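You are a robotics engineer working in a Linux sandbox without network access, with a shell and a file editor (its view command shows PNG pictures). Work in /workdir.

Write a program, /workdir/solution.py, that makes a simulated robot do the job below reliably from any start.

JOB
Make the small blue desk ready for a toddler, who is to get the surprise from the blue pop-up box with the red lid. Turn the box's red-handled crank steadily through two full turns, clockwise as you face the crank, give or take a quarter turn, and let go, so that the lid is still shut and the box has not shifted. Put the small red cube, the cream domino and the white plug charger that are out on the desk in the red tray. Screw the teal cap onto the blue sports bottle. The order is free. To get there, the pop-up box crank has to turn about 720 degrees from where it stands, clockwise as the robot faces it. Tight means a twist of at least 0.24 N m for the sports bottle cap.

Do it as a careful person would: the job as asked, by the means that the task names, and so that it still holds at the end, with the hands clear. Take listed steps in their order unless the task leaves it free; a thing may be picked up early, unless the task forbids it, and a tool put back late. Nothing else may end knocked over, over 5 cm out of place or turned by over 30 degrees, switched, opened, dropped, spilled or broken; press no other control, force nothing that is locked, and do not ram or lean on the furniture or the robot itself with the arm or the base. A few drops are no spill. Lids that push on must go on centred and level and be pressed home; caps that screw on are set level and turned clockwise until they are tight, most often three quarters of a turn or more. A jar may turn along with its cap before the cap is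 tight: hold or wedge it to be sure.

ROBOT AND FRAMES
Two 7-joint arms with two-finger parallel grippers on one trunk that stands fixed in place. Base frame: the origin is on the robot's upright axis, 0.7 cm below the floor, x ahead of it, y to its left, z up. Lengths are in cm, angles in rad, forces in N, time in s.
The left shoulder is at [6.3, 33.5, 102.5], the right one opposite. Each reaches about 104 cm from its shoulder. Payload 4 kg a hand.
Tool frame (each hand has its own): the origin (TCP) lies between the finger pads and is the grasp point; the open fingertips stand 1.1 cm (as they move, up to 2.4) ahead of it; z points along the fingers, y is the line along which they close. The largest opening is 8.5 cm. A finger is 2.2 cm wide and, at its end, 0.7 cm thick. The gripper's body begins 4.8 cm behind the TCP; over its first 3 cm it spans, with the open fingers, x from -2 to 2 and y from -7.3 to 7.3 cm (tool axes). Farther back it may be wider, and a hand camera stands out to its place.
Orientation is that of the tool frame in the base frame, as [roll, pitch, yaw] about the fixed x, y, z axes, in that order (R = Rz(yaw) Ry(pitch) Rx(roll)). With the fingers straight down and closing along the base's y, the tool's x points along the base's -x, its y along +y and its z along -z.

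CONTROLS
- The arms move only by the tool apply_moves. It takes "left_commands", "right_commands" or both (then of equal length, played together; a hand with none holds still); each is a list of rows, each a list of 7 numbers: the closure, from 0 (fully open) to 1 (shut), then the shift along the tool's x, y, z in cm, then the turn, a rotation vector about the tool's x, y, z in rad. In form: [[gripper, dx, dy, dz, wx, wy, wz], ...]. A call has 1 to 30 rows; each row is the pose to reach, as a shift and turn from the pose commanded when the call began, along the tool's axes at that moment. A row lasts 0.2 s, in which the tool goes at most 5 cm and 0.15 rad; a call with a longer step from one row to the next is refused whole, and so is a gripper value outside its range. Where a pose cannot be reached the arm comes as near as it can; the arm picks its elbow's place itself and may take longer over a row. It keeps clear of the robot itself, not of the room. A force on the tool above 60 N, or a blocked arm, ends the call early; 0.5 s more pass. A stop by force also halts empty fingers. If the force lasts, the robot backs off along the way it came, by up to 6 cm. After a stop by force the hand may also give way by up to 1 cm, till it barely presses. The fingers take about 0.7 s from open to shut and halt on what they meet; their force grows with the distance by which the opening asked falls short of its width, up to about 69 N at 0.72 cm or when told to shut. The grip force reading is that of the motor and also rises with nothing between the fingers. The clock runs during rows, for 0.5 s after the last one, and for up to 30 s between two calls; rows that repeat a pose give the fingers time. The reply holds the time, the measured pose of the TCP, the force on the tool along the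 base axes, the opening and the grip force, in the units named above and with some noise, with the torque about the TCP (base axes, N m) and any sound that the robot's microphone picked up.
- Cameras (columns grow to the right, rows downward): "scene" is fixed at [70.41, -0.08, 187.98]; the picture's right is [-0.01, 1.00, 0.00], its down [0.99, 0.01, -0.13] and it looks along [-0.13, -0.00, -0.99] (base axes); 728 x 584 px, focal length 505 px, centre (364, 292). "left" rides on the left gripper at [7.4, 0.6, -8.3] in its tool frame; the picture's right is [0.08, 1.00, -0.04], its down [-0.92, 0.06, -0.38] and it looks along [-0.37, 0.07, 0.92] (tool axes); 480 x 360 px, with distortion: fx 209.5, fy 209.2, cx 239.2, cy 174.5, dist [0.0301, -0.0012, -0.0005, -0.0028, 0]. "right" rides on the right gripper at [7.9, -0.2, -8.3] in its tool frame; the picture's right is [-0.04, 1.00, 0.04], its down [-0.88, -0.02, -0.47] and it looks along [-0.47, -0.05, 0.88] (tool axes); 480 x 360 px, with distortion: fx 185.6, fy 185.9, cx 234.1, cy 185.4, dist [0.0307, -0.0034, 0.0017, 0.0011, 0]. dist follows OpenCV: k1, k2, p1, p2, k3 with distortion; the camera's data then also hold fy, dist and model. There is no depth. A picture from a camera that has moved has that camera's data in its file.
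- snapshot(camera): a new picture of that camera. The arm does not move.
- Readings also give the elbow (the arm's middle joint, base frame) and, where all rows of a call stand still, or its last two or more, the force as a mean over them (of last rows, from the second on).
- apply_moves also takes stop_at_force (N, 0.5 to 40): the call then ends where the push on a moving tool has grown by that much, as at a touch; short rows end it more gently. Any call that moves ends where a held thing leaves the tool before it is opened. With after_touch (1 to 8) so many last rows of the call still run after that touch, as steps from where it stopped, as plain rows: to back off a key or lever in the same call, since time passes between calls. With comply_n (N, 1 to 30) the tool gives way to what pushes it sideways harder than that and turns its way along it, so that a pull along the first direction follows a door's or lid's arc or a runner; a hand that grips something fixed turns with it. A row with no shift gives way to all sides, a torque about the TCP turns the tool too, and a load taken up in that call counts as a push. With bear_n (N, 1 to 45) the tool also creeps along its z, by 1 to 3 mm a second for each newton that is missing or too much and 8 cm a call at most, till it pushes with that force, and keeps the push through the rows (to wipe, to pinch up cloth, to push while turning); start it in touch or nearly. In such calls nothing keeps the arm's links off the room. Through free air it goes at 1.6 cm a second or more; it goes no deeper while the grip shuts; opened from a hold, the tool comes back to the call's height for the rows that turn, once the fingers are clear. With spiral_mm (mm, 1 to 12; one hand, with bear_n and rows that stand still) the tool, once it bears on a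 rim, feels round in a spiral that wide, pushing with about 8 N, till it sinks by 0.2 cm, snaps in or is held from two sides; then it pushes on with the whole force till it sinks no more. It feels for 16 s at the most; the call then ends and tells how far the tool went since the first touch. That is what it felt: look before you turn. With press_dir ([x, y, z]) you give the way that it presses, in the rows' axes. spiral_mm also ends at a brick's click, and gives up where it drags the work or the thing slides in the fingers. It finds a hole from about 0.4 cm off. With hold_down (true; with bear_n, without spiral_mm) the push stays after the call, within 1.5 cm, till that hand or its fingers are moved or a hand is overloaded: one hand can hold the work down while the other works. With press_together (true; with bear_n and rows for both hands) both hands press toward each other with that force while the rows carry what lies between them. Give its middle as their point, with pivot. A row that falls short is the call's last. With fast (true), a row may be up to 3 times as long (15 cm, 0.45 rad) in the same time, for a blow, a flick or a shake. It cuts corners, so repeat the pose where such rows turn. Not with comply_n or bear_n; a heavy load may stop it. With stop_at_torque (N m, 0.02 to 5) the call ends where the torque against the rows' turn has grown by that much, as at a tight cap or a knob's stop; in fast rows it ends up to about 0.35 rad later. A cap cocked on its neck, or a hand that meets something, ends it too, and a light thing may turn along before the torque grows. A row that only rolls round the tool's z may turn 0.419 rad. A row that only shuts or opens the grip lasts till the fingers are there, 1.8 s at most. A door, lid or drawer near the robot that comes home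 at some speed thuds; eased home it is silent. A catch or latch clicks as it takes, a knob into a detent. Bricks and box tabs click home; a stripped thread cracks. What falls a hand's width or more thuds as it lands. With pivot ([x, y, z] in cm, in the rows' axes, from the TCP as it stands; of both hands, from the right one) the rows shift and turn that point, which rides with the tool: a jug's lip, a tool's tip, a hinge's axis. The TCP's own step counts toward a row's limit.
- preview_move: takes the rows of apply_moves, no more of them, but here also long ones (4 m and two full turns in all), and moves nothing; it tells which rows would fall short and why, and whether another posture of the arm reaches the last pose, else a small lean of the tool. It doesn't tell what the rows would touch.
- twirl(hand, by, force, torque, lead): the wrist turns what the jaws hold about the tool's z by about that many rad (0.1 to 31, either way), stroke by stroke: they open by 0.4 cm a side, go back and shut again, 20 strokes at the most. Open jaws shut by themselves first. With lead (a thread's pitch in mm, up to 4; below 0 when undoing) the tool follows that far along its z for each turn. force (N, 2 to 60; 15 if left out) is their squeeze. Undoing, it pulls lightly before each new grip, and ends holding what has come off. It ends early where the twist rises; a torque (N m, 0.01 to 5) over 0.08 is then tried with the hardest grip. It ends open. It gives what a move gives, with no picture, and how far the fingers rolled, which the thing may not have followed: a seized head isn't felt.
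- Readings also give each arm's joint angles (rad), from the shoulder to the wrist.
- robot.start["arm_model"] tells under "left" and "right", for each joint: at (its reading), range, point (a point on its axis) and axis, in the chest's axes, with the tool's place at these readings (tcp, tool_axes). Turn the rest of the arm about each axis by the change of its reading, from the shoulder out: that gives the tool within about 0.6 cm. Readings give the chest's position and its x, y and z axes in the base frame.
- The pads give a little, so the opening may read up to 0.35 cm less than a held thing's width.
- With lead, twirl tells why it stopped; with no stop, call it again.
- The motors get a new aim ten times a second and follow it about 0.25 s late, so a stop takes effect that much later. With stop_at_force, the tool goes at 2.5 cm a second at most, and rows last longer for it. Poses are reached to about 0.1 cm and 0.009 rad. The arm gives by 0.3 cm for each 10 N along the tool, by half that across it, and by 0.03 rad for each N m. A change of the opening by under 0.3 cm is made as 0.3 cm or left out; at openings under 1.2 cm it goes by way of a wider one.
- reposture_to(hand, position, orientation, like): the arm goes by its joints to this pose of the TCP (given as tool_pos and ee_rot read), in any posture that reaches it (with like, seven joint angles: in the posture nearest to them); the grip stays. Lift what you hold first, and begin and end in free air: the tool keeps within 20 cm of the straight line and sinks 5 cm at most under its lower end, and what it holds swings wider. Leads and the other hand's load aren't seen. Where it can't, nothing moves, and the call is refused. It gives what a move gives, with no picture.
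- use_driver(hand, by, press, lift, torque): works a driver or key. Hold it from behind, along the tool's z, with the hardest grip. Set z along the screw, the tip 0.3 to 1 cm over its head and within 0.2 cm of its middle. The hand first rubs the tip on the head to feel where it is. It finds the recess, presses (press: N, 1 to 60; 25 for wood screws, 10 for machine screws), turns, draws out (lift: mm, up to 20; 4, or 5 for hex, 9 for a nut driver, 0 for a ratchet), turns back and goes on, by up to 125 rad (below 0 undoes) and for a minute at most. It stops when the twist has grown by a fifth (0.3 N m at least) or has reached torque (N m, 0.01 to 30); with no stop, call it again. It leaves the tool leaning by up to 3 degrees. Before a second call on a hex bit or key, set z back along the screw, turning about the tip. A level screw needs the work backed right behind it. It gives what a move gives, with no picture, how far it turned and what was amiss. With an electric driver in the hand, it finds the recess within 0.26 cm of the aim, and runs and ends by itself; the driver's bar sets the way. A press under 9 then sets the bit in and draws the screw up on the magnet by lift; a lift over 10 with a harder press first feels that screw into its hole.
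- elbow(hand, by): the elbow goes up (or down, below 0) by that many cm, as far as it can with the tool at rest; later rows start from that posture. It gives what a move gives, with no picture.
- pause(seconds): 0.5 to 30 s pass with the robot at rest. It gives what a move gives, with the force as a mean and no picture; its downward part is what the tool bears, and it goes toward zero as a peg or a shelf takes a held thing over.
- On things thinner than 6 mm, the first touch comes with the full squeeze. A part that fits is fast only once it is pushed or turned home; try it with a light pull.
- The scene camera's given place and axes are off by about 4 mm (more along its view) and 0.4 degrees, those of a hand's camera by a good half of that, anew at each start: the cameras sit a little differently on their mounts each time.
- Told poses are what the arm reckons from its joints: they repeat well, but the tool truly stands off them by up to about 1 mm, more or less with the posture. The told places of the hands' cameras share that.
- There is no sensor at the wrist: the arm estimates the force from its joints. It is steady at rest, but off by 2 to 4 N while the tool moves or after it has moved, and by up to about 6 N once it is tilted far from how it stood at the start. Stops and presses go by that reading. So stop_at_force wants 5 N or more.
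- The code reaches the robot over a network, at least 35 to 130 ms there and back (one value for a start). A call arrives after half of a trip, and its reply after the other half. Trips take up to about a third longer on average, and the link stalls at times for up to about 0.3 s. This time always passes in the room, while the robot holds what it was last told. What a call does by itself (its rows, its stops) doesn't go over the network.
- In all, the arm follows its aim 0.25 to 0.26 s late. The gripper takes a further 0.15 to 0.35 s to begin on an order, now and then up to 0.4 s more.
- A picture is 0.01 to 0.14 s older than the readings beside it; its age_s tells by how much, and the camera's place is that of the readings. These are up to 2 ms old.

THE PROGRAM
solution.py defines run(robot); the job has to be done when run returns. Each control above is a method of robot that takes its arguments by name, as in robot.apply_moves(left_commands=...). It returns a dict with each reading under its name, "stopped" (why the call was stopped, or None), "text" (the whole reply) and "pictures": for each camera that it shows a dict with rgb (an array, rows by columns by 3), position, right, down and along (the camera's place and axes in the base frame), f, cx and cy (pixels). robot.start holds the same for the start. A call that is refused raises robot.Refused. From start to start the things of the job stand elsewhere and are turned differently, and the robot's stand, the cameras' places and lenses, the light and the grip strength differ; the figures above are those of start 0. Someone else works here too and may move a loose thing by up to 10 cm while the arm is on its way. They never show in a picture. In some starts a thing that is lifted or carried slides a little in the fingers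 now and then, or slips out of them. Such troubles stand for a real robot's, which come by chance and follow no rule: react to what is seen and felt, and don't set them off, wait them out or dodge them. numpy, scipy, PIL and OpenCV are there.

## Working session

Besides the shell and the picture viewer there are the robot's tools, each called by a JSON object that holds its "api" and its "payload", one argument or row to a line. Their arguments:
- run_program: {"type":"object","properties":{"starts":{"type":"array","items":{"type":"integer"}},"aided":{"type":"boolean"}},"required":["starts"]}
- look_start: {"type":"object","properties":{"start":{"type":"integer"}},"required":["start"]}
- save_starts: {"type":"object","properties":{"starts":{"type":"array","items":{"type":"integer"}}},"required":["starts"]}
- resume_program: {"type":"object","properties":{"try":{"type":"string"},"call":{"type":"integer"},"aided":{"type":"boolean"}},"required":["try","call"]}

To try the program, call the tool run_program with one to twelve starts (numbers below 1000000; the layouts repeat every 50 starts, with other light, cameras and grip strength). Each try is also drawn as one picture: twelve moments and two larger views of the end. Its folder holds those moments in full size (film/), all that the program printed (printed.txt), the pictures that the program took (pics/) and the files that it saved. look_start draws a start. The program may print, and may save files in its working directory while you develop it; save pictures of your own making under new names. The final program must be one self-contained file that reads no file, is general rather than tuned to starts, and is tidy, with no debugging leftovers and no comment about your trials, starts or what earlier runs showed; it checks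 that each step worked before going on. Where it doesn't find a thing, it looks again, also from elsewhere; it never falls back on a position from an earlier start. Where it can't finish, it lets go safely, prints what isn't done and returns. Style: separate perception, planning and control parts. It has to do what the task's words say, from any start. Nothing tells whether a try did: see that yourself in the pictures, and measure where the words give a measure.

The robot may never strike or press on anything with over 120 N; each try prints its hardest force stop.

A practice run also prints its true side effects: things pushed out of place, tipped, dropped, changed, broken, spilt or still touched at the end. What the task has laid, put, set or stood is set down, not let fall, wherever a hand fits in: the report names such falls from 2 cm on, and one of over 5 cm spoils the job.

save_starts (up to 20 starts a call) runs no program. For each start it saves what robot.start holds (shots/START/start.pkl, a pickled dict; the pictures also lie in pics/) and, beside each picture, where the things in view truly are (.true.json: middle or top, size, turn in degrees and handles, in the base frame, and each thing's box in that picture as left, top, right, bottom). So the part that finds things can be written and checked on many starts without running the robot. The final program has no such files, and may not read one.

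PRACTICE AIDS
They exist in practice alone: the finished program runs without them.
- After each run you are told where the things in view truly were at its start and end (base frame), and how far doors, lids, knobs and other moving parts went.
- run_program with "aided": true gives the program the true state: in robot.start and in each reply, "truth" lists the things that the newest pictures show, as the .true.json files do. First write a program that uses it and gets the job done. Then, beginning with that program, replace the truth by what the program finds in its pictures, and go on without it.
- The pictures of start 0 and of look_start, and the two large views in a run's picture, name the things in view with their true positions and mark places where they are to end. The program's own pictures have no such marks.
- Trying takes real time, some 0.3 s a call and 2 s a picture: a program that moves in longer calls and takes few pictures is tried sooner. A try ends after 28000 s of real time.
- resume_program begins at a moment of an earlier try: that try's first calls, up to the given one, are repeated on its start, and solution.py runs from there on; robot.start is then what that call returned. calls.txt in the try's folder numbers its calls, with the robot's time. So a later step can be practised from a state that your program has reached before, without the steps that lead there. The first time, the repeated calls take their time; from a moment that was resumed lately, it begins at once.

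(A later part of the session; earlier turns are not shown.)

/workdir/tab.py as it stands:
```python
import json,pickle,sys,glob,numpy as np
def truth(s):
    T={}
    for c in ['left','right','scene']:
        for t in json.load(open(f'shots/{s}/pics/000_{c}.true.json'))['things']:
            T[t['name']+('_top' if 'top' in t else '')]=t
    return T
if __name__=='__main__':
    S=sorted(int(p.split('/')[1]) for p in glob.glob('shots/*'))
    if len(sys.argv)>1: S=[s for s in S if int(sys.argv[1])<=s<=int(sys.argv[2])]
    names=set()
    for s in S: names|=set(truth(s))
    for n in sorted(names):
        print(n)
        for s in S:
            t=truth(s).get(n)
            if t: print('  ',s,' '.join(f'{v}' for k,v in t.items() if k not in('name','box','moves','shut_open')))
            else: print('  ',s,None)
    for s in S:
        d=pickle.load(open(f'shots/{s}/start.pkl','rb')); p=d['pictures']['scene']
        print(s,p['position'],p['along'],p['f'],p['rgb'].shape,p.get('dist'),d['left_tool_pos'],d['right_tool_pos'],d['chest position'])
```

View /workdir/v/a.png

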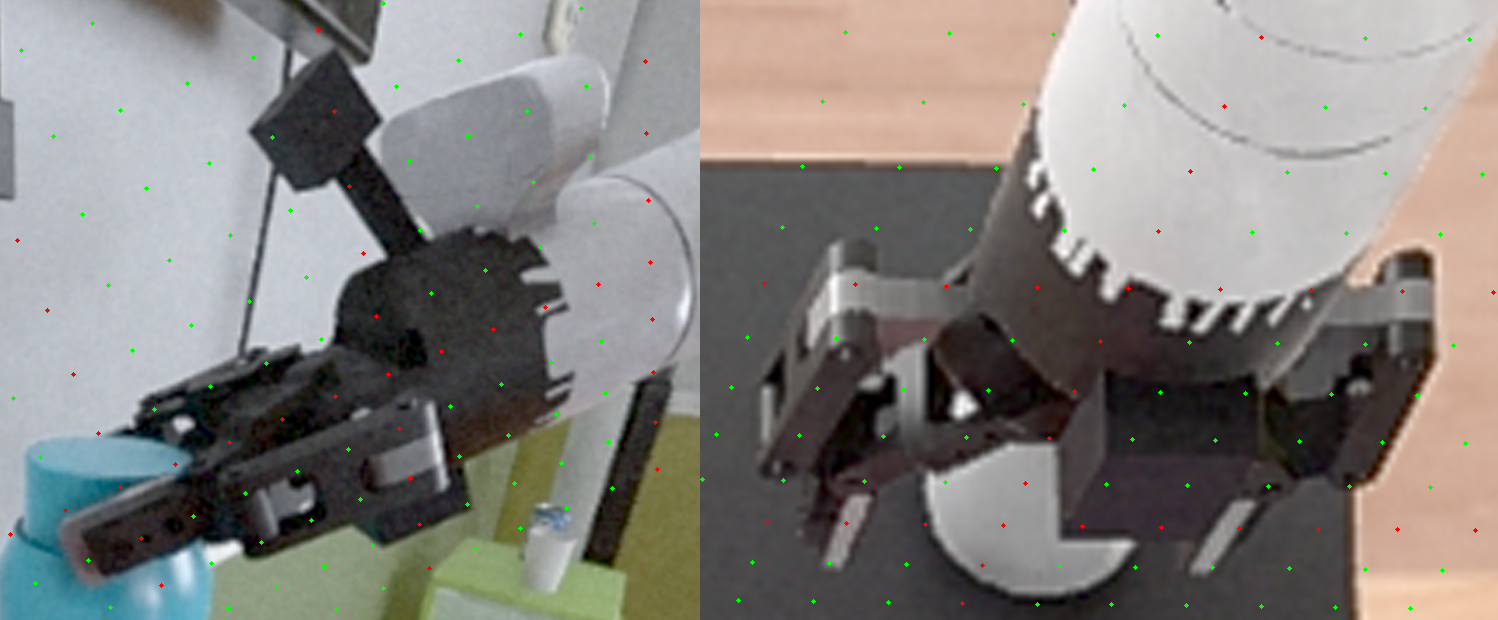

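{"api": "save_starts", "payload": {
  "starts": [50,51,52,53,54,55,56,57,58,59,60,61,62,63,64,65,66,67,68,69]
}}

```text
shots/50: start.pkl, pics/000_scene.true.json, pics/000_right.true.json, pics/000_left.true.json
shots/51: start.pkl, pics/000_scene.true.json, pics/000_right.true.json, pics/000_left.true.json
shots/52: start.pkl, pics/000_scene.true.json, pics/000_right.true.json, pics/000_left.true.json
shots/53: start.pkl, pics/000_scene.true.json, pics/000_right.true.json, pics/000_left.true.json
shots/54: start.pkl, pics/000_scene.true.json, pics/000_right.true.json, pics/000_left.true.json
shots/55: start.pkl, pics/000_scene.true.json, pics/000_right.true.json, pics/000_left.true.json
shots/56: start.pkl, pics/000_scene.true.json, pics/000_right.true.json, pics/000_left.true.json
shots/57: start.pkl, pics/000_scene.true.json, pics/000_right.true.json, pics/000_left.true.json
shots/58: start.pkl, pics/000_scene.true.json, pics/000_right.true.json, pics/000_left.true.json
shots/59: start.pkl, pics/000_scene.true.json, pics/000_right.true.json, pics/000_left.true.json
shots/60: start.pkl, pics/000_scene.true.json, pics/000_right.true.json, pics/000_left.true.json
shots/61: start.pkl, pics/000_scene.true.json, pics/000_right.true.json, pics/000_left.true.json
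shots/62: start.pkl, pics/000_scene.true.json, pics/000_right.true.json, pics/000_left.true.json
shots/63: start.pkl, pics/000_scene.true.json, pics/000_right.true.json, pics/000_left.true.json
shots/64: start.pkl, pics/000_scene.true.json, pics/000_right.true.json, pics/000_left.true.json
shots/65: start.pkl, pics/000_scene.true.json, pics/000_right.true.json, pics/000_left.true.json
shots/66: start.pkl, pics/000_scene.true.json, pics/000_right.true.json, pics/000_left.true.json
shots/67: start.pkl, pics/000_scene.true.json, pics/000_right.true.json, pics/000_left.true.json
shots/68: start.pkl, pics/000_scene.true.json, pics/000_right.true.json, pics/000_left.true.json
shots/69: start.pkl, pics/000_scene.true.json, pics/000_right.true.json, pics/000_left.true.json
```

```bash
cd /workdir; python3 - <<'E'
from tab import *
import cv2
for s in (0,50,1,51,18,68):
    T=truth(s); print(s,[(k[:9],T[k].get('centre'),T[k].get('size',[0])[0]) for k in ('cube block','pop-up box lid','sports bottle')],T['pop-up box crank']['now'])
ims=[]
for s in range(50,70):
    T=truth(s); d=pickle.load(open(f'shots/{s}/start.pkl','rb')); c=d['pictures']['scene']; L=T['pop-up box lid']; z=T['cube block']['foot_top_z'][0]
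    ax=np.array(L['axis']); ay=np.cross([0,0,1],ax); k=T['domino tray']['size'][0]/17.8
    u,v=np.meshgrid(np.arange(-38,52,.28),np.arange(-16,42,.28))
    P=np.array(L['centre'])+k*(u[...,None]*ay+v[...,None]*ax); P[...,2]=z
    q=(P-c['position'])@np.array([c['right'],c['down'],c['along']]).T
    ims.append(cv2.remap(c['rgb'][...,::-1].copy(),(c['cx']+c['f']*q[...,0]/q[...,2]).astype('f'),(c['cy']+c['f']*q[...,1]/q[...,2]).astype('f'),1))
    if any(t.get('tilt') for t in T.values()): print('tilt',s)
cv2.imwrite('v/a.png',np.vstack([np.hstack(ims[i:i+5]) for i in range(0,20,5)]))
E
```

```text
0 [('cube bloc', [69.3, 8.8, 78.2], 3.2), ('pop-up bo', [60.2, -0.7, 90.7], 0), ('sports bo', [82.4, -19.0, 90.2], 8.5)] 0.0
50 [('cube bloc', [69.3, 8.8, 78.2], 3.2), ('pop-up bo', [60.2, -0.7, 90.7], 0), ('sports bo', [82.4, -19.0, 90.2], 8.5)] 0.0
1 [('cube bloc', [81.6, 26.9, 68.3], 2.8), ('pop-up bo', [60.7, 18.6, 79.4], 0), ('sports bo', [85.1, 4.9, 78.9], 7.5)] 0.0
51 [('cube bloc', [81.6, 26.9, 68.3], 2.8), ('pop-up bo', [60.7, 18.6, 79.4], 0), ('sports bo', [85.1, 4.9, 78.9], 7.5)] 0.0
18 [('cube bloc', [70.7, -23.5, 77.3], 3.2), ('pop-up bo', [53.0, -33.2, 90.0], 0), ('sports bo', [71.2, -40.9, 88.8], 8.1)] 0.0
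68 [('cube bloc', [70.7, -23.5, 77.3], 3.2), ('pop-up bo', [53.0, -33.2, 90.0], 0), ('sports bo', [71.2, -40.9, 88.8], 8.1)] 0.0
```

View /workdir/v/a.png

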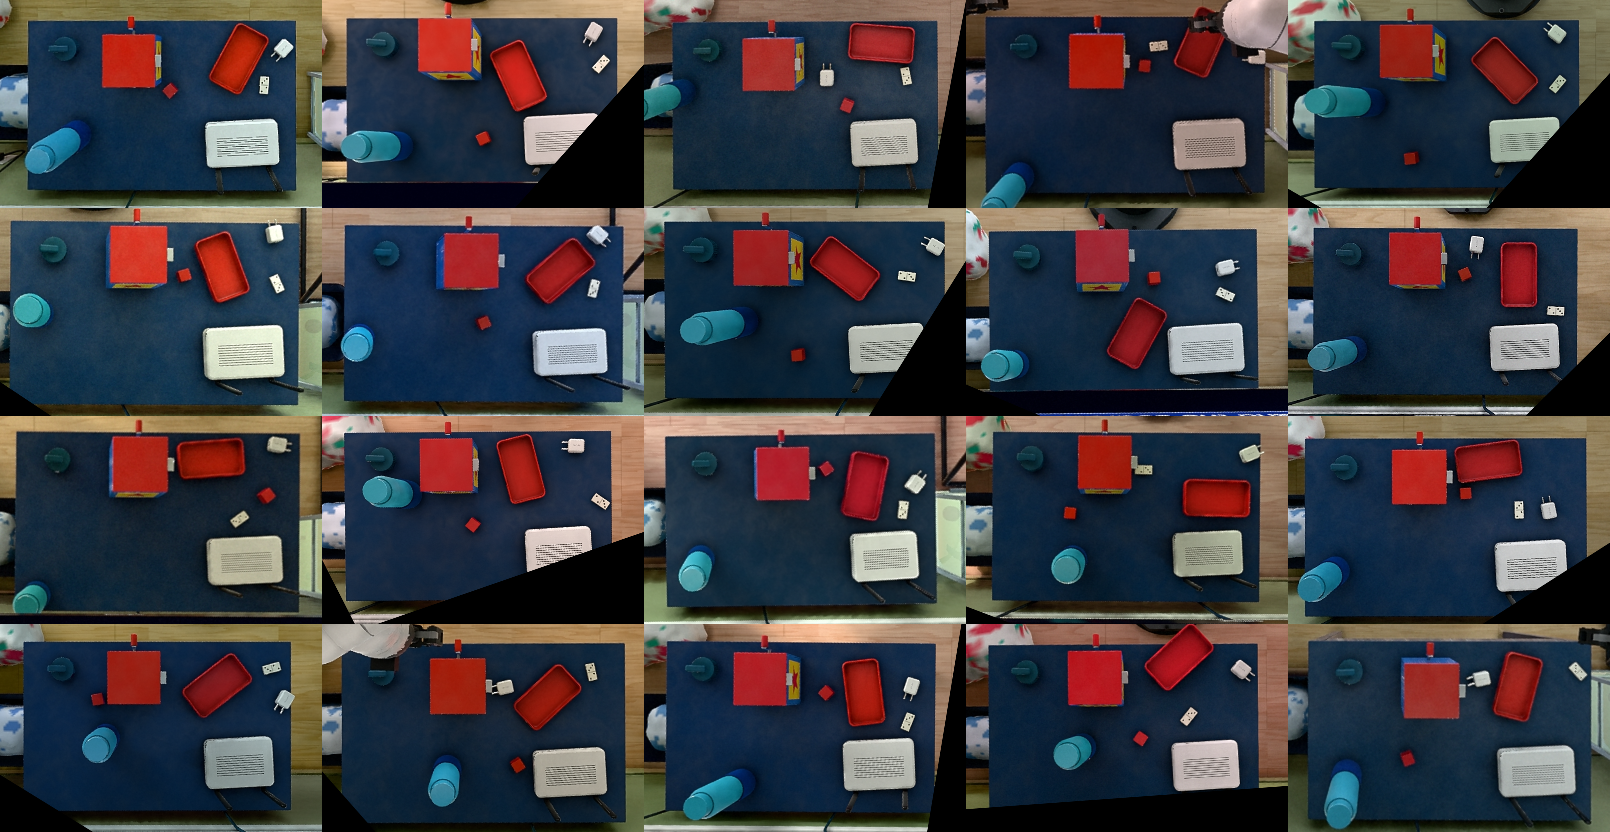

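```bash
cd /workdir; mkdir -p src; cat > src/a_geometry.py <<'E'
"""Make the small blue desk ready for a toddler.

The cube, the domino and the charger go into the tray, the cap is screwed onto
the bottle, and the crank of the pop-up box is turned twice.

The file has five parts: geometry, perception, planning, control and the job.
Lengths are in cm and angles in rad, in the robot's base frame.
"""
from dataclasses import dataclass, field, replace
from functools import cached_property, lru_cache
from itertools import islice, product
from typing import NamedTuple, Optional

import cv2
import numpy as np
from scipy import ndimage
from scipy.optimize import least_squares
from scipy.spatial.distance import cdist
from scipy.spatial.transform import Rotation

# =============================================================================
# Geometry: poses, solids and the things on the desk
# =============================================================================

DEG = np.pi / 180
UP = np.array([0.0, 0.0, 1.0])


def heading(angle):
    return np.array([np.cos(angle), np.sin(angle), 0.0])


def bearing(vector):
    return float(np.arctan2(vector[1], vector[0]))


def wrap(angle):
    return (angle + np.pi) % (2 * np.pi) - np.pi


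def turn_about(axis, angle):
    return Rotation.from_rotvec(np.asarray(axis, float) * angle).as_matrix()


def yaw_matrix(angle):
    c, s = np.cos(angle), np.sin(angle)
    return np.array([[c, -s, 0.0], [s, c, 0.0], [0.0, 0.0, 1.0]])


def apart(a, b):
    """Distance between two points as seen from above."""
    return float(np.hypot(a[0] - b[0], a[1] - b[1]))


def at_height(point, z):
    return np.array([point[0], point[1], z], float)


def circle(centre, radius, first=(1, 0, 0), second=(0, 1, 0), count=40):
    angles = np.linspace(0, 2 * np.pi, count, endpoint=False)[:, None]
    return centre + radius * (np.cos(angles) * first + np.sin(angles) * second)


class Pose(NamedTuple):
    """The place of a TCP and the tool's axes as columns."""
    p: np.ndarray
    axes: np.ndarray

    def shifted(self, by):
        return Pose(self.p + by, self.axes)

    def raised(self, by):
        return self.shifted(UP * by)

    def swung(self, centre, angle):
        """This pose, turned about the upright line through centre."""
        turn = yaw_matrix(angle)
        return Pose(centre + turn @ (self.p - centre), turn @ self.axes)

    def to_base(self, points):
        return points @ self.axes.T + self.p

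    def to_tool(self, points):
        return (points - self.p) @ self.axes

    def turn_to(self, other):
        return Rotation.from_matrix(self.axes.T @ other.axes).as_rotvec()

    @property
    def azimuth(self):
        return wrap(bearing(self.axes[:, 1]) + np.pi / 2)


def hand_axes(azimuth, tilt, lean=0.0):
    """Fingers tilted from straight down toward azimuth, the camera on that side."""
    return (yaw_matrix(azimuth) @ turn_about((1, 0, 0), lean)
            @ turn_about((0, 1, 0), -tilt) @ np.diag([1.0, -1.0, -1.0]))


def interpolate(poses, step, turn):
    """The way along poses in bounded steps, without its first pose."""
    way = []
    for a, b in zip(poses, poses[1:]):
        shift, spin = b.p - a.p, a.turn_to(b)
        count = int(np.ceil(max(np.linalg.norm(shift) / step, np.linalg.norm(spin) / turn, 1)))
        shares = np.arange(1, count + 1)[:, None] / count
        turns = Rotation.from_rotvec(shares * spin).as_matrix()
        way += [Pose(a.p + share * shift, a.axes @ t) for share, t in zip(shares, turns)]
    return way


class Balls(NamedTuple):
    """A body as a set of spheres."""
    centres: np.ndarray
    radii: np.ndarray

    def distance(self, points):
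        return (cdist(points, self.centres) - self.radii).min(axis=1)

    def joined(self, other):
        return Balls(np.vstack([self.centres, other.centres]), np.r_[self.radii, other.radii])


BOX_CORNERS = np.array(list(product((-0.5, 0.5), (-0.5, 0.5), (0.0, 1.0))))


@dataclass(eq=False)
class Solid:
    """An upright block or cylinder; foot is the middle of its underside."""
    foot: np.ndarray
    size: tuple
    yaw: float = 0.0
    is_round: bool = False

    @property
    def top(self):
        return self.foot + UP * self.size[2]

    @property
    def middle(self):
        return self.foot + UP * self.size[2] / 2

    def to_base(self, points):
        return np.asarray(points, float) @ yaw_matrix(self.yaw).T + self.foot

    def to_own(self, points):
        return (points - self.foot) @ yaw_matrix(self.yaw)

    def corners(self):
        if self.is_round:
            return np.vstack([circle(end, self.size[0] / 2) for end in (self.foot, self.top)])
        return self.to_base(BOX_CORNERS * self.size)

    def grown(self, by):
        return Solid(self.foot - UP * by, tuple(np.add(self.size, 2 * by)), self.yaw, self.is_round)

    def flat_distance(self, points):
        """Signed distance to the outline as seen from above."""
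        own = self.to_own(points)[..., :2]
        if self.is_round:
            return np.linalg.norm(own, axis=-1) - self.size[0] / 2
        out = np.abs(own) - np.array(self.size[:2]) / 2
        return np.linalg.norm(np.maximum(out, 0), axis=-1) + np.minimum(out.max(axis=-1), 0)

    def distance(self, points):
        side = self.flat_distance(points)
        high = np.abs(points[..., 2] - self.middle[2]) - self.size[2] / 2
        outside = np.hypot(np.maximum(side, 0), np.maximum(high, 0))
        return outside + np.minimum(np.maximum(side, high), 0)

    def skin(self):
        """Points spread over the surface."""
        if self.is_round:
            return self.corners()[::2]
        steps = np.linspace(-0.5, 0.5, 5)
        return self.to_base(np.array(list(product(steps, steps, (0.0, 1.0)))) * self.size)


@dataclass(eq=False)
class Item:
    """A small thing for the tray; a plug's pins stand out along its body's x."""
    name: str
    body: Solid
    pins: float = 0.0

    @property
    def whole(self):
        length, width, height = self.body.size
        return Solid(self.body.to_base((self.pins / 2, 0, 0)),
                     (length + self.pins, width, height), self.body.yaw)


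@dataclass(eq=False)
class Tray:
    outer: Solid
    WALL = 0.45
    FLOOR = 0.4

    @property
    def inner(self):
        length, width, height = self.outer.size
        return Solid(self.outer.foot + UP * self.FLOOR,
                     (length - 2 * self.WALL, width - 2 * self.WALL, height - self.FLOOR),
                     self.outer.yaw)

    def solids(self):
        length, width, height = self.outer.size
        walls = []
        for side in (-0.5, 0.5):
            walls += [((side * (length - self.WALL), 0, 0), (self.WALL, width, height)),
                      ((0, side * (width - self.WALL), 0), (length, self.WALL, height))]
        return [Solid(self.outer.to_base(at), size, self.outer.yaw) for at, size in walls]

    def holds(self, item):
        return self.inner.flat_distance(item.body.foot) < -0.5


@dataclass(eq=False)
class PopUpBox:
    """A cubic toy whose x runs along the crank's shaft, away from the crank.

    Its parts are given as shares of its edge. The crank's angle counts
    clockwise from upright, as one faces the crank.
    """
    lid_top: np.ndarray
    edge: float
    yaw: float
    crank: float = 0.0
    HEIGHT, LID_WIDTH, LID_THICKNESS = 1.04, 1.03, 0.03
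    SHAFT_HEIGHT, THROW = 0.54, 0.27
    HANDLE_OUT, HANDLE_LENGTH, HANDLE_RADIUS = 0.25, 0.23, 0.06

    @property
    def body(self):
        width, height = self.LID_WIDTH * self.edge, self.HEIGHT * self.edge
        return Solid(self.lid_top - UP * height, (width, width, height), self.yaw)

    def part(self, foot, size):
        return Solid(self.body.to_base(np.multiply(foot, self.edge)),
                     tuple(np.multiply(size, self.edge)), self.yaw)

    @property
    def lid(self):
        return self.part((0, 0, self.HEIGHT - self.LID_THICKNESS),
                         (self.LID_WIDTH, self.LID_WIDTH, self.LID_THICKNESS))

    @property
    def latch(self):
        return self.part((0, 0.57, 0.99), (0.23, 0.14, 0.06))

    @property
    def hub(self):
        """The middle of the circle on which the handle's middle runs."""
        return self.part((-0.5 - self.HANDLE_OUT, 0, self.SHAFT_HEIGHT), (0, 0, 0)).foot

    @property
    def handle(self):
        return self.hub + turn_about(heading(self.yaw), self.crank) @ UP * self.THROW * self.edge

    def handle_corners(self):
        half = heading(self.yaw) * self.HANDLE_LENGTH * self.edge / 2
        return np.vstack([circle(self.handle + end, self.HANDLE_RADIUS * self.edge,
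                                 heading(self.yaw + np.pi / 2), UP, 20) for end in (half, -half)])

    def solids(self):
        size = tuple(np.multiply((0.38, 0.13, 0.13), self.edge))
        foot = self.handle + (heading(self.yaw) * 0.07 - UP * 0.065) * self.edge
        return [self.body, self.latch, Solid(foot, size, self.yaw)]


@dataclass(eq=False)
class Bottle:
    """An upright bottle; its parts are given as shares of its height."""
    mouth: np.ndarray
    height: float
    NECK_WIDTH, BODY_WIDTH, BOOT_WIDTH = 0.223, 0.28, 0.311
    BOOT_TOP, BODY_TOP, NECK_FOOT = 0.32, 0.84, 0.9

    @property
    def foot(self):
        return self.mouth - UP * self.height

    def part(self, width, low, high):
        return Solid(self.foot + UP * low * self.height,
                     tuple(np.multiply((width, width, high - low), self.height)), is_round=True)

    @property
    def neck(self):
        return self.part(self.NECK_WIDTH, self.NECK_FOOT, 1.0)

    @property
    def body(self):
        return self.part(self.BODY_WIDTH, self.BOOT_TOP, self.BODY_TOP)

    def solids(self):
        return [self.part(self.BOOT_WIDTH, 0.0, self.BOOT_TOP),
                self.part(self.BODY_WIDTH, self.BOOT_TOP, self.NECK_FOOT), self.neck]

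    def standing_at(self, place):
        return Bottle(at_height(place, self.mouth[2]), self.height)


@dataclass(eq=False)
class Cap:
    """A round cap whose spout points along its x; parts as shares of its width."""
    foot: np.ndarray
    width: float
    yaw: float
    WALL_HEIGHT, FULL_HEIGHT, SPOUT_REACH, SPOUT_WIDTH = 0.43, 0.815, 0.59, 0.25
    SEAT_DEPTH = 0.245

    @property
    def wall(self):
        return Solid(self.foot, tuple(np.multiply((1, 1, self.WALL_HEIGHT), self.width)),
                     self.yaw, True)

    @property
    def spout(self):
        length = self.SPOUT_REACH + 0.2
        foot = np.multiply((self.SPOUT_REACH - length / 2, 0, self.WALL_HEIGHT), self.width)
        size = np.multiply((length, self.SPOUT_WIDTH, self.FULL_HEIGHT - self.WALL_HEIGHT), self.width)
        return Solid(self.wall.to_base(foot), tuple(size), self.yaw)

    def solids(self):
        """The room that the cap takes whichever way its spout points."""
        size = np.multiply((2 * self.SPOUT_REACH, 2 * self.SPOUT_REACH, self.FULL_HEIGHT), self.width)
        return [Solid(self.foot, tuple(size), is_round=True)]

    def seated_on(self, bottle):
        return replace(self, foot=bottle.mouth - UP * self.SEAT_DEPTH * self.width)


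@dataclass(eq=False)
class World:
    """What is known of the desk; a thing that wasn't found is None or left out."""
    desk: Solid
    box: PopUpBox
    tray: Optional[Tray] = None
    bottle: Optional[Bottle] = None
    cap: Optional[Cap] = None
    items: dict = field(default_factory=dict)
    clutter: list = field(default_factory=list)

    @property
    def level(self):
        return self.desk.top[2]

    def room(self):
        """The wall behind the desk and the screen that hangs out from it."""
        depth, width, height = self.desk.size
        wall = self.desk.to_base((depth / 2 + 12, 0, 0))
        screen = self.desk.to_base((0.42 * depth + 10, 0, height + 0.93 * depth))
        return [Solid(foot, (20, 3 * width, 200), self.desk.yaw) for foot in (wall, screen)]

    def obstacles(self, *but):
        """Everything on and over the desk except the things named."""
        solids = self.room() + self.clutter
        for name in ("box", "tray", "bottle", "cap"):
            thing = getattr(self, name)
            if thing is not None and name not in but:
                solids += thing.solids()
        return solids + [item.whole for name, item in self.items.items() if name not in but]


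E
cat > src/c_planning.py <<'E'
# =============================================================================
# Planning: reach, clearance, grasps and paths
# =============================================================================

SIDES = {"left": 1.0, "right": -1.0}
UPPER_ARM, FOREARM, HAND_LENGTH = 42.1, 31.4, 31.0
NEAREST_WRIST, FARTHEST_WRIST = 26.5, 72.0
FULL_OPENING = 8.5
FINGER_HALF_WIDTH, FINGER_THICKNESS = 1.1, 0.75
LOOK_DISTANCE = 8.0
THIN = 1.5
SIDE_GRIP_TILT = 80 * DEG


def other_side(side):
    return "left" if side == "right" else "right"


def shoulder(side):
    return np.array([6.3, 33.5 * SIDES[side], 102.5])


def outward(side, point):
    return bearing(point - shoulder(side))


def wrist_of(pose):
    return pose.p - HAND_LENGTH * pose.axes[:, 2]


def tip_lead(opening):
    """How far the fingertips stand ahead of the TCP; they close along an arc."""
    return np.sqrt(5.715 ** 2 - (opening / 2 - 0.5) ** 2) * 0.93 - 2.9


@lru_cache(maxsize=None)
def _hand_balls(opening):
    tip, half = tip_lead(opening), opening / 2
    balls = []
    for side in (-1, 1):
        for back in np.linspace(0.3, 3.6, 6):
            r = 0.33 + 0.08 * back
            balls += [(x * (1.15 - r), side * (half + r), tip - back, r) for x in (-1, 0, 1)]
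        links = [((half + 2.2, tip - 5.6), (5.6 + 0.1 * opening, tip - 10.6), 0.95),
                 ((half + 0.8, tip - 4.5), (1.3, -7.7), 0.8)]
        for start, end, r in links:
            balls += [(x * (2 - r), side * y, z, r)
                      for y, z in np.linspace(start, end, 5) for x in (-1, 1)]
        balls += [(7.7, side * 0.9, -9.6, 1.9)]
        balls += [(5.4, side * 2.2, z, 2.6) for z in (-13.5, -16.5)]
    balls += [(0, y, -6.8, 2.0) for y in (-1.8, 0, 1.8)]
    balls += [(0, 0, z, 4.0) for z in (-10.5, -13)]
    balls += [(0, 0, z, 4.9) for z in np.linspace(-17, -HAND_LENGTH, 5)]
    balls = np.array(balls)
    return Balls(balls[:, :3], balls[:, 3])


def hand_balls(opening):
    """Fingers, gripper, camera and wrist in tool axes."""
    return _hand_balls(round(float(min(opening, FULL_OPENING)), 1))


def loaded_hand(opening, pose, solid):
    """The hand together with a solid that it has gripped at pose."""
    skin = pose.to_tool(solid.skin())
    return hand_balls(opening).joined(Balls(skin, np.zeros(len(skin))))


def elbow_up(side, wrist):
    """Azimuth, shoulder pitch and elbow bend that put the wrist there."""
    reach = wrist - shoulder(side)
    span = np.clip(np.linalg.norm(reach), UPPER_ARM - FOREARM + 1, UPPER_ARM + FOREARM - 0.01)
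    lift = np.arccos((UPPER_ARM ** 2 + span ** 2 - FOREARM ** 2) / (2 * UPPER_ARM * span))
    bend = np.arccos((span ** 2 - UPPER_ARM ** 2 - FOREARM ** 2) / (2 * UPPER_ARM * FOREARM))
    return bearing(reach), np.arctan2(np.hypot(*reach[:2]), reach[2]) - lift, bend


def posture(side, pose):
    """Joint angles for a pose, with the elbow up and the wrist least twisted."""
    azimuth, pitch, bend = elbow_up(side, wrist_of(pose))
    forearm = yaw_matrix(azimuth) @ turn_about((0, 1, 0), pitch + bend)
    m = forearm.T @ pose.axes @ yaw_matrix(np.pi)
    roll, spin = np.arctan2(m[1, 2], m[0, 2]), np.arctan2(m[2, 1], -m[2, 0])
    flex = np.arccos(np.clip(m[2, 2], -1, 1))
    if abs(roll) + abs(spin) > np.pi:
        roll, flex, spin = wrap(roll + np.pi), -flex, wrap(spin + np.pi)
    sign = SIDES[side]
    return np.array([-sign * azimuth, pitch, 0.0, bend, sign * roll, flex, sign * spin])


def strain(side, pose):
    """How awkward a pose is for an arm: about 0 if easy, infinite if out of reach."""
    wrist = wrist_of(pose)
    span = np.linalg.norm(wrist - shoulder(side))
    trunk = min(apart(wrist, shoulder(each)) for each in SIDES)
    if not NEAREST_WRIST <= span <= FARTHEST_WRIST or (trunk < 16 and wrist[2] < 120):
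        return np.inf
    roll, flex, spin = np.abs(posture(side, pose)[4:])
    if flex > 1.95 or spin > 2.7:
        return np.inf
    return (max(0, span - 67) / 4 + max(0, 33 - span) / 5 + max(0, 24 - trunk) / 8
            + 3 * max(0, flex - 1.6) + max(0, spin - 1.6) + 0.1 * (roll + spin))


def arm_balls(side, poses, hand):
    """Hand and forearm at these poses, in the base frame."""
    centres = []
    for pose in poses:
        wrist = wrist_of(pose)
        azimuth, pitch, _ = elbow_up(side, wrist)
        elbow = shoulder(side) + UPPER_ARM * (heading(azimuth) * np.sin(pitch) + UP * np.cos(pitch))
        centres += [pose.to_base(hand.centres), np.linspace(wrist, elbow, 7)]
    return Balls(np.vstack(centres), np.tile(np.r_[hand.radii, [5.5] * 7], len(poses)))


def clearances(side, poses, hand, obstacles):
    """The gap between the arm and the nearest obstacle at each pose."""
    arm = arm_balls(side, poses, hand)
    gaps = np.min([each.distance(arm.centres) for each in obstacles], axis=0) - arm.radii
    return gaps.reshape(len(poses), -1).min(axis=1)


def clearance(side, poses, hand, obstacles):
    return float(clearances(side, poses, hand, obstacles).min())


def cheapest_first(options):
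    """The plans of (cost, plan) pairs in order, leaving out impossible ones."""
    return [plan for cost, plan in sorted(options, key=lambda each: each[0]) if np.isfinite(cost)]


def rest_pose(side, target):
    """A pose in front of the desk from which the hand's camera looks at target."""
    place = np.array([38.0, 30.0 * SIDES[side] + 0.5 * target[1], 117.0])
    return Pose(place, hand_axes(0.7 * bearing(target - place), 52 * DEG))


def lookout_poses(world):
    """Poses over the desk from which to see behind the tall things."""
    depth, width, height = world.desk.size
    for along, across in product((-0.25, 0.05), (-0.3, 0.0, 0.3)):
        place = world.desk.to_base((along * depth, across * width, height + 37))
        options = []
        for side, tilt in product(SIDES, (25 * DEG, 40 * DEG, 55 * DEG)):
            pose = Pose(place, hand_axes(outward(side, place), tilt))
            if clearance(side, [pose], hand_balls(FULL_OPENING), world.obstacles()) > 2:
                options.append((strain(side, pose) + tilt + apart(place, shoulder(side)) / 50, (side, pose)))
        yield from cheapest_first(options)[:1]


def routes(side, start, goal, hand, obstacles, desk, margin, lift_cost):
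    """Clear ways from start to goal as lists of poses, short and low ones first."""
    depth, width, _ = desk.size
    vias = [None, (start.p + goal.p) / 2, shoulder(side) + 45 * heading(outward(side, goal.p))]
    vias += [desk.to_base((u * depth, v * width, 0))
             for u, v in product((-0.3, -0.1, 0.1, 0.25), np.linspace(-0.4, 0.4, 7))]
    low, high = sorted((start.p[2], goal.p[2]))
    levels = [None] + [z for z in high + np.array([0, 3, 7, 12, 18, 26, 34]) if z < desk.top[2] + 56]
    tilt = np.mean([np.arccos(np.clip(-pose.axes[2, 2], -1, 1)) for pose in (start, goal)])
    halfway = start.axes @ Rotation.from_rotvec(start.turn_to(goal) / 2).as_matrix()
    options = []
    for via, level in product(vias, levels):
        way = [start, goal]
        if level is not None:
            way[1:1] = [Pose(at_height(pose.p, level), pose.axes) for pose in (start, goal)]
        if via is not None:
            middle = Pose(at_height(via, (low + high) / 2 if level is None else level), halfway)
            if abs(wrap(middle.azimuth - outward(side, via))) > 2.2:
                middle = middle.swung(middle.p, np.pi)
            way.insert(len(way) // 2, middle)
        length = sum(np.linalg.norm(b.p - a.p) for a, b in zip(way, way[1:]))
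        lift = 0 if level is None else level - high
        options.append((length + lift_cost * lift + 2 * (via is not None), way))
    at_start, at_goal = clearances(side, [start, goal], hand, obstacles)
    for way in cheapest_first(options):
        poses = interpolate(way, 2.0, 0.12)
        spans = np.linalg.norm([wrist_of(pose) - shoulder(side) for pose in poses], axis=1)
        if spans.min() < NEAREST_WRIST - 1 or spans.max() > FARTHEST_WRIST + 0.7:
            continue
        places = np.array([pose.p for pose in poses])
        wanted = np.minimum(at_start + 0.15 * np.linalg.norm(places - start.p, axis=1),
                            at_goal + 0.15 * np.linalg.norm(places - goal.p, axis=1))
        if (clearances(side, poses, hand, obstacles) > np.minimum(wanted - 0.3, margin)).all():
            yield way[1:]


# --- Small things into the tray ----------------------------------------------

class Grasp(NamedTuple):
    side: str
    pose: Pose
    above: Pose
    opening: float
    width: float


def pinch_pose(body, azimuth, tilt, lean, width, opening):
    """The pose at which the pads close on the middle of a small block."""
    height = body.size[2]
    gap = 0.12 if height < THIN else 0.3 * height
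    tip_height = (gap * np.cos(tilt) ** 2 + FINGER_HALF_WIDTH * abs(np.sin(tilt))
                  + opening / 2 * abs(np.sin(lean)))
    rise = height / 2 - tip_height
    ahead = np.tan(tilt) * rise if rise >= 0 or tilt == 0 else np.clip(-rise / np.tan(tilt), -0.8, 0.8)
    axes = hand_axes(azimuth, tilt, lean)
    tip = body.foot + UP * tip_height + heading(azimuth) * ahead
    return Pose(tip - axes[:, 2] * tip_lead(width), axes)


def item_grasps(world, item, sides):
    """Clear grasps of a small thing with their costs."""
    obstacles = world.obstacles(item.name)
    tall = [each for each in obstacles if each.size[2] > 5]
    tilts = np.array([0, 15, -15, 30, -30, 42, 54]) * DEG
    leans = (0.0,) if item.body.size[2] < THIN else (0.0, 14 * DEG, -14 * DEG)
    options = []
    for side, quarter, tilt, lean, spare in product(sides, range(4), tilts, leans, (2.0, 1.1)):
        width = item.body.size[1 - quarter % 2]
        if (item.pins and quarter % 2) or width + spare > FULL_OPENING:
            continue
        pose = pinch_pose(item.body, item.body.yaw + quarter * np.pi / 2, tilt, lean, width, width + spare)
        above = pose.shifted(-LOOK_DISTANCE * pose.axes[:, 2])
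        effort = max(strain(side, each) for each in (pose, above, pose.raised(4)))
        if not np.isfinite(effort):
            continue
        way = interpolate([above, pose, pose.raised(4)], 2.0, 1.0)
        gap = clearance(side, [above] + way, hand_balls(width + spare), obstacles)
        if gap < 0.15:
            continue
        sight = np.linspace(above.to_base(np.array([7.7, 0, -8.3])), item.body.top, 15)
        hidden = min(each.distance(sight).min() for each in tall) < 1.5
        cost = (effort + 1.2 * abs(tilt) + 0.5 * (tilt < 0) + 10 * abs(lean) + 2 * hidden
                + 2.5 * max(0, 1.3 - gap) + (2 - spare) + 0.3 * (width - min(item.body.size[:2])))
        options.append((cost, Grasp(side, pose, above, width + spare, width)))
    return sorted(options, key=lambda each: each[0])


def moved_with(pose, solid, target):
    """Where the hand is once the solid that it took at pose stands as target."""
    return pose.swung(solid.foot, target.yaw - solid.yaw).shifted(target.foot - solid.foot)


def tray_spots(world, item, is_last):
    """Free places on the tray's floor with their costs; the middle is kept for the last thing."""
    inner, whole = world.tray.inner, item.whole
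    others = [each.whole for each in world.items.values() if each.name != item.name]
    options = []
    for along, across, turn in product(np.linspace(-0.36, 0.36, 17), (0, -0.15, 0.15), range(24)):
        foot = inner.to_base((along * inner.size[0], across * inner.size[1], 0))
        spot = Solid(foot, whole.size, inner.yaw + turn * 15 * DEG)
        skin = spot.skin()
        gap = min([-inner.flat_distance(skin).max() - 0.25]
                  + [each.flat_distance(skin).min() for each in others])
        if gap < 0.25:
            continue
        free_middle = (np.sign(along) * inner.to_own(skin)[:, 0]).min() if along else -whole.size[0] / 2
        overhang = max(0, world.desk.flat_distance(foot) + 2)
        cost = 2 * max(0, 1.0 - gap) + abs(across) + overhang
        options.append((cost - (0.2 * gap if is_last else 0.5 * free_middle), spot))
    return sorted(options, key=lambda each: each[0])


def desk_spots(world, item):
    """Free places on the desk, nearer to the tray, where a thing can be gripped anew."""
    depth, width, height = world.desk.size
    obstacles = world.obstacles(item.name)
    options = []
    for u, v in product(np.linspace(-0.35, 0.2, 6), np.linspace(-0.4, 0.4, 13)):
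        foot = world.desk.to_base((u * depth, v * width, height))
        gap = min(each.distance(foot + UP) for each in obstacles)
        if gap > 6 and apart(foot, item.body.foot) > 6:
            cost = max(apart(foot, shoulder(side)) for side in SIDES) / 5 - min(gap, 10) / 2
            options += [(cost, Solid(foot, item.whole.size, turn * np.pi / 4)) for turn in range(8)]
    return sorted(options, key=lambda each: each[0])


def release_opening(width):
    return width + 0.8


def set_down_poses(world, item, grasp, spots, count):
    """Up to count clear poses that set the gripped item on one of the spots, with their costs."""
    obstacles = world.obstacles(item.name)
    hand = hand_balls(release_opening(grasp.width))
    options = []
    for cost, spot in spots:
        if len(options) >= count and cost > options[count - 1][0]:
            break
        pose = moved_with(grasp.pose, item.whole, spot)
        effort = max(strain(grasp.side, pose), strain(grasp.side, pose.raised(5)))
        if np.isfinite(effort):
            gap = clearance(grasp.side, [pose.raised(z) for z in (0, 2.5, 5)], hand, obstacles)
            if gap > 0.15:
                options.append((cost + effort + 2.5 * max(0, 0.9 - gap), (pose, spot)))
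                options.sort(key=lambda each: each[0])
    return options[:count]


def plan_transfer(world, item, spots, sides):
    """Grasps of the item after which it can be set on one of the spots, best first."""
    options = []
    for cost, grasp in item_grasps(world, item, sides):
        if len(options) >= 8:
            break
        options += [(cost + more, grasp) for more, _ in set_down_poses(world, item, grasp, spots, 1)]
    return cheapest_first(options)


# --- The cap and the bottle --------------------------------------------------

def side_grip(centre, azimuth, tilt=SIDE_GRIP_TILT):
    return Pose(centre, hand_axes(azimuth, tilt))


def backed_off(pose, by):
    """The pose drawn back on the level, against the way that the fingers point."""
    return pose.shifted(-by * heading(pose.azimuth))


def cap_grasps(world, side):
    """Grasps of the cap's wall that keep the fingers off its spout, best first."""
    cap, hand = world.cap, hand_balls(FULL_OPENING)
    obstacles = world.obstacles("cap")
    options = []
    for swing, tilt in product(np.arange(-100, 101, 10) * DEG, np.array([25, 35, 45, 52, 60]) * DEG):
        azimuth = outward(side, cap.foot) + swing
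        height = 0.35 + tip_lead(cap.width) * np.cos(tilt) + FINGER_HALF_WIDTH * np.sin(tilt)
        pose = backed_off(side_grip(cap.foot + UP * height, azimuth, tilt), 0.3)
        above = backed_off(pose, 3.5).raised(6.5)
        effort = max(strain(side, pose), strain(side, above))
        if not np.isfinite(effort):
            continue
        way = [above] + interpolate([above, pose], 1.5, 1.0)
        gap = clearance(side, way, hand, obstacles)
        spout_gap = min(clearance(side, way, hand, [cap.spout]),
                        clearance(side, [pose], hand_balls(cap.width), [cap.spout]))
        if gap > 0.5 and spout_gap > 0:
            cost = effort + max(0, 2 - gap) + 3 * max(0, 0.9 - spout_gap) + 2 * abs(tilt - 52 * DEG)
            options.append((cost, Grasp(side, pose, above, FULL_OPENING, cap.width)))
    return cheapest_first(options)


def neck_views(over):
    """Two poses from which the hand sees the neck past the cap that it holds over it."""
    return [backed_off(over, 15).raised(1.5), backed_off(over, 8.5)]


def capping_poses(world, side, grip, cap, bottle):
    """Poses that hold the cap, as gripped at grip, just over the bottle's mouth."""
    obstacles = world.obstacles("cap", "bottle")
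    options = []
    for swing in np.arange(-40, 41, 10) * DEG:
        turn = outward(side, bottle.mouth) + swing - grip.azimuth
        over = grip.swung(cap.foot, turn).shifted(bottle.mouth + UP - cap.foot)
        way = neck_views(over) + [over, over.raised(-3)]
        gap = clearance(side, way, hand_balls(FULL_OPENING), obstacles)
        if gap > 1:
            effort = max(strain(side, pose) for pose in way)
            options.append((effort + 0.5 * max(0, 3 - gap) + 0.3 * abs(swing), over))
    return cheapest_first(options)


def stroke_azimuths(side, centre, obstacles):
    """The longest clockwise run of azimuths at which a side grip of centre is possible."""
    best, run = [], []
    for swing in np.arange(70, -51, -10) * DEG:
        azimuth = outward(side, centre) + swing
        pose = side_grip(centre, azimuth)
        if strain(side, pose) < 1.5 and clearance(side, [pose], hand_balls(FULL_OPENING), obstacles) > 1.2:
            run = run + [azimuth]
            best = max(best, run, key=len)
        else:
            run = []
    return best


def bottle_holds(world, side, bottle, cap):
    """Poses at which side holds the bottle, each with the other hand's strokes, best first."""
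    obstacles = world.obstacles("cap", "bottle")
    hand, seated = hand_balls(FULL_OPENING), cap.seated_on(bottle)
    options = []
    for swing, tilt, share in product(np.array([0, -12, 12, -24]) * DEG,
                                      (76 * DEG, 86 * DEG), (0.6, 0.72)):
        centre = bottle.foot + UP * share * bottle.height
        pose = side_grip(centre, outward(side, centre) + swing * SIDES[side], tilt)
        way = [backed_off(pose, by) for by in (0, 3, 6, 9)]
        effort = max(strain(side, way[0]), strain(side, way[-1]))
        if effort > 1.3:
            continue
        gap = clearance(side, way, hand, obstacles + [world.desk])
        if gap < 1.5 or clearance(side, [pose], hand, seated.solids()) < 0.5:
            continue
        strokes = stroke_azimuths(other_side(side), seated.wall.middle,
                                  obstacles + [arm_balls(side, way, hand)])
        if len(strokes) >= 3:
            cost = effort + 0.5 * max(0, 3 - gap) - 0.3 * min(len(strokes), 5)
            options.append((cost, (pose, strokes[-5:])))
    return cheapest_first(options)


def bottle_carries(world, side, bottle, place, height):
    """Pairs of side grips, height over the desk, that take the bottle straight to place."""
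    obstacles = world.obstacles("bottle", "cap")
    options = []
    for swing in np.arange(-30, 31, 10) * DEG:
        azimuth = outward(side, bottle.mouth) + swing
        start, end = (side_grip(at_height(each, bottle.foot[2] + height), azimuth)
                      for each in (bottle.foot, place))
        way = [backed_off(start, 9), start, end, backed_off(end, 7)]
        if clearance(side, interpolate(way, 3.0, 1.0), hand_balls(FULL_OPENING), obstacles) > 1.5:
            options.append((max(strain(side, pose) for pose in way) + 0.3 * abs(swing), (start, end)))
    return cheapest_first(options)


def capping_place(world, side):
    """The place nearest to the bottle where side can cap it while the other hand holds it."""
    bottle, cap = world.bottle, world.cap
    radius = bottle.BOOT_WIDTH * bottle.height / 2
    obstacles = world.obstacles("bottle")
    grasps = cap_grasps(world, side)[:6]
    shifts = [np.zeros(3)] + [far * heading(angle) for far in np.arange(3, 34, 3)
                              for angle in np.array([135, 120, 150, 105, 165, 90, 180, 75, 200, 60, 225, 270]) * DEG]
    for shift in shifts:
        place = bottle.foot + shift
        if shift.any():
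            track = np.linspace(bottle.foot, place, 12) + UP * 0.5
            gaps = np.min([each.distance(track) for each in obstacles], axis=0) - radius
            if (gaps.min() < min(1.5, gaps[0] - 0.1) or gaps[-1] < 2
                    or world.desk.flat_distance(place) > -radius - 2):
                continue
        moved = bottle.standing_at(place)
        if (bottle_holds(world, other_side(side), moved, cap)
                and any(capping_poses(world, side, grasp.pose, cap, moved) for grasp in grasps)
                and (not shift.any() or bottle_carries(world, side, bottle, place, bottle.height))):
            return place
    return None


# --- The crank ---------------------------------------------------------------

class Cranking(NamedTuple):
    """Shut fingertips that push the handle round from behind.

    The handle doesn't spin on its arm, so a grip on it would drag the box along.
    The fingers keep their attitude: slant is their angle to the shaft, and roll
    turns the plane of that slant about the shaft, away from upright.
    """
    side: str
    slant: float
    roll: float

    def pose(self, box, angle):
        """Where the hand is when its fingertips have pushed the crank to angle."""
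        shaft = heading(box.yaw)
        rolled = turn_about(shaft, self.roll)
        up = rolled @ UP
        right = np.cross(shaft, up)
        sin, cos = np.sin(self.slant), np.cos(self.slant)
        length = box.HANDLE_LENGTH * box.edge
        overlap = 0.75 * length
        # Seen along the shaft, the part of the fingers beside the handle is a rectangle.
        low = -tip_lead(0) * sin - FINGER_HALF_WIDTH * cos
        high = -tip_lead(0) * sin + FINGER_HALF_WIDTH * cos + overlap * sin / cos
        half = FINGER_THICKNESS
        corners = np.array([(half, low), (-half, low), (-half, high), (half, high), (half, low)])
        # In each quarter turn the handle rolls round one corner and slides along the next side.
        own = (angle - self.roll) % (2 * np.pi)
        quarter = min(int(own / (np.pi / 2)), 3)
        share = own / (np.pi / 2) - quarter
        normal = (quarter + min(1, 2 * share)) * np.pi / 2
        touch = corners[quarter] + max(0, 2 * share - 1) * (corners[quarter + 1] - corners[quarter])
        across = (box.THROW * box.edge * np.array([np.sin(own), np.cos(own)]) - touch
                  - box.HANDLE_RADIUS * box.edge * np.array([np.cos(normal), -np.sin(normal)]))
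        depth = overlap - length / 2 - tip_lead(0) * cos - FINGER_HALF_WIDTH * sin
        return Pose(box.hub + shaft * depth + right * across[0] + up * across[1],
                    rolled @ hand_axes(box.yaw, np.pi / 2 - self.slant))

    def lap(self, box):
        return [self.pose(box, box.crank + angle) for angle in np.arange(-30, 331, 45) * DEG]

    def entry(self, box):
        """The pose in front of the crank from which the fingers go in behind the handle."""
        return self.lap(box)[0].shifted(-4.5 * heading(box.yaw))


def lid_press(box, azimuth, tilt, back):
    """The pose at which shut fingertips just touch the lid."""
    axes = hand_axes(azimuth, tilt)
    tip = box.lid_top + heading(box.yaw) * back + UP * FINGER_HALF_WIDTH * np.sin(tilt)
    return Pose(tip - axes[:, 2] * tip_lead(0), axes)


def plan_cranking(world):
    """Ways to crank with one hand, each with the other's (azimuth, tilt, back) on the lid."""
    box, shut = world.box, hand_balls(0)
    obstacles = world.obstacles("box")
    options = []
    for side, slant, roll in product(SIDES, (30 * DEG, 38 * DEG), np.arange(-50, 51, 25) * DEG):
        cranking = Cranking(side, slant, roll)
        way = [cranking.entry(box)] + cranking.lap(box)
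        effort = max(strain(side, pose) for pose in way)
        if not np.isfinite(effort):
            continue
        gap = clearance(side, way, shut, obstacles + [box.body, box.latch])
        if gap < 0.8 or clearance(side, way, shut, [world.desk]) < 0.4:
            continue
        swept, holder, presses = arm_balls(side, way, shut), other_side(side), []
        for swing, tilt, back in product(np.arange(-60, 61, 30) * DEG, np.arange(0, 46, 15) * DEG, (0, 2.5)):
            press = (outward(holder, box.lid_top) + swing, tilt, back)
            poses = [lid_press(box, *press).raised(z) for z in (0, 5)]
            more = max(strain(holder, pose) for pose in poses)
            if np.isfinite(more):
                room = clearance(holder, poses, shut, obstacles + [swept])
                if room > 1.5:
                    presses.append((more + tilt + 0.1 * back + 0.4 * max(0, 6 - room), press))
        for more, press in sorted(presses)[:2]:
            cost = effort + more + 2 * slant + 0.5 * abs(roll) + max(0, 1.5 - gap)
            options.append((cost, (cranking, press)))
    return cheapest_first(options)


E
cat > src/d_control.py <<'E'
# =============================================================================
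# Control: moving an arm and feeling what happens
# =============================================================================

class Setback(Exception):
    """A step didn't work out; the job looks again and decides what to do."""


class Slipped(Setback):
    """What the hand held has left the fingers."""


class Link:
    """The robot together with its latest readings."""

    def __init__(self, robot):
        self.robot = robot
        self.readings = robot.start

    def act(self, control, **arguments):
        """Run a control that gives readings; return why it stopped early, if it did."""
        try:
            self.readings = getattr(self.robot, control)(**arguments)
        except self.robot.Refused as refusal:
            raise Setback(f"the robot refused {control}: {refusal}") from None
        return self.readings["stopped"]

    def picture(self, camera):
        return self.robot.snapshot(camera=camera)["pictures"][camera]


class Arm:
    MAX_ROWS = 30

    def __init__(self, link, side):
        self.link, self.side = link, side
        self.closure = 0.0
        self.load = None

    def reading(self, name):
        return np.array(self.link.readings[f"{self.side}_{name}"], float)

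    @property
    def pose(self):
        return Pose(self.reading("tool_pos"), Rotation.from_euler("xyz", self.reading("ee_rot")).as_matrix())

    @property
    def opening(self):
        return float(self.reading("gripper_width"))

    @property
    def hand(self):
        """The hand's shape in tool axes, with what it holds."""
        return hand_balls(self.opening) if self.load is None else self.load

    def balls(self):
        """Hand and forearm as they stand."""
        forearm = Balls(np.linspace(wrist_of(self.pose), self.reading("elbow"), 7), np.full(7, 5.5))
        return Balls(self.pose.to_base(self.hand.centres), self.hand.radii).joined(forearm)

    def _rows(self, poses):
        start, rows, before = self.pose, [], np.zeros(3)
        for pose in poses:
            turn = start.turn_to(pose)
            if np.linalg.norm(turn - before) > np.pi:
                turn *= 1 - 2 * np.pi / np.linalg.norm(turn)
            before = turn
            rows.append([self.closure, *start.to_tool(pose.p).tolist(), *turn.tolist()])
        return {f"{self.side}_commands": rows}

    def can_follow(self, poses):
        """Whether the arm reaches all these poses in turn, from its present posture."""
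        way = interpolate([self.pose, *poses], 100.0, 0.8)[:self.MAX_ROWS]
        try:
            return "fall short" not in self.link.robot.preview_move(**self._rows(way))["text"]
        except self.link.robot.Refused:
            return False

    def play(self, poses, **options):
        """One call with a row for each pose; returns why it stopped early, if it did."""
        stopped = self.link.act("apply_moves", **self._rows(poses), **options)
        if self.load is not None and (self.opening < 0.3 or "left the tool" in (stopped or "")):
            self.load = None
            raise Slipped(f"the {self.side} hand lost what it held")
        return stopped

    def move(self, *poses, step=3.5, turn=0.12):
        """Go through poses in free air."""
        way = interpolate([self.pose, *poses], step, turn)
        for first in range(0, len(way), self.MAX_ROWS):
            part = way[first:first + self.MAX_ROWS]
            stopped = self.play(part)
            if stopped or np.linalg.norm(self.pose.p - part[-1].p) > 1.4:
                raise Setback(f"the {self.side} hand didn't get there: {stopped or 'out of reach'}")

    def settle(self, pose, step=2.0):
        """Go to pose and take out what is left of the error."""
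        for _ in range(3):
            self.move(pose, step=step)
            if np.linalg.norm(self.pose.p - pose.p) < 0.1 and np.linalg.norm(self.pose.turn_to(pose)) < 0.012:
                break

    def feel(self, pose, force=8.0, step=0.5):
        """Go slowly toward pose; True if something stopped the hand on the way."""
        way = interpolate([self.pose, pose], step, 0.05)
        return any(self.play(way[first:first + self.MAX_ROWS], stop_at_force=force)
                   for first in range(0, len(way), self.MAX_ROWS))

    def press_down(self, force):
        """Push down on what the hand touches and keep pushing."""
        down = (self.pose.axes.T @ -UP).tolist()
        self.play([self.pose] * 8, bear_n=force, press_dir=down, hold_down=True)

    def open_to(self, opening):
        self.load = None
        self.closure = float(np.clip(1 - opening / FULL_OPENING, 0, 1))
        for _ in range(2):
            if abs(self.opening - opening) > 0.2:
                self.play([self.pose])

    def grip(self, width, tolerance):
        """Shut the fingers; True if they halt at about that width."""
        self.closure = 1.0
        for _ in range(2):
            self.play([self.pose])
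            if self.reading("grasp_force") > 20:
                break
        return abs(self.opening - width) < tolerance

    def carry(self, solid):
        """From now on the gripped solid counts as part of the hand."""
        self.load = loaded_hand(self.opening, self.pose, solid)

    def is_twisted(self):
        """Whether the arm has wound itself away from its plain posture."""
        joints, plain = self.reading("joint angles"), posture(self.side, self.pose)
        elbow = shoulder(self.side)[2] + UPPER_ARM * np.cos(plain[1])
        return np.abs(joints[[0, 2, 4, 6]]).max() > 2.3 or self.reading("elbow")[2] < elbow - 12

    def reposture(self, pose):
        """Go to a pose in free air by the joints, ending in the plain posture."""
        self.link.act("reposture_to", hand=self.side, position=pose.p.tolist(),
                      orientation=Rotation.from_matrix(pose.axes).as_euler("xyz").tolist(),
                      like=posture(self.side, pose).tolist())


E
cat > dev/collect.py <<'E'
def run(robot):
    import json
    link=Link(robot); arms={s:Arm(link,s) for s in SIDES}
    c=robot.start['pictures']['scene']
    y=np.mean([a.pose.p[1] for a in arms.values()])
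    out=open('log.txt','w')
    for s,a in arms.items():
        p=rest_pose(s,np.array([70,y,72])); a.reposture(p); print(np.round(posture(s,p),2),a.reading('joint angles'),a.is_twisted(),file=out)
    T={}
    for cam in ('scene','left','right'):
        for t in robot.snapshot(camera=cam)['truth']: T[t['name']+('_top' if 'top' in t else '')]=t
    json.dump(T,open('truth.json','w'))
    print(robot.preview_move(left_commands=[[0,0,0,1,0,0,0]])['text'],file=out)
E
cat src/a_geometry.py src/c_planning.py src/d_control.py dev/collect.py > solution.py; python3 -c "import solution"
```

```text
(no output)
```

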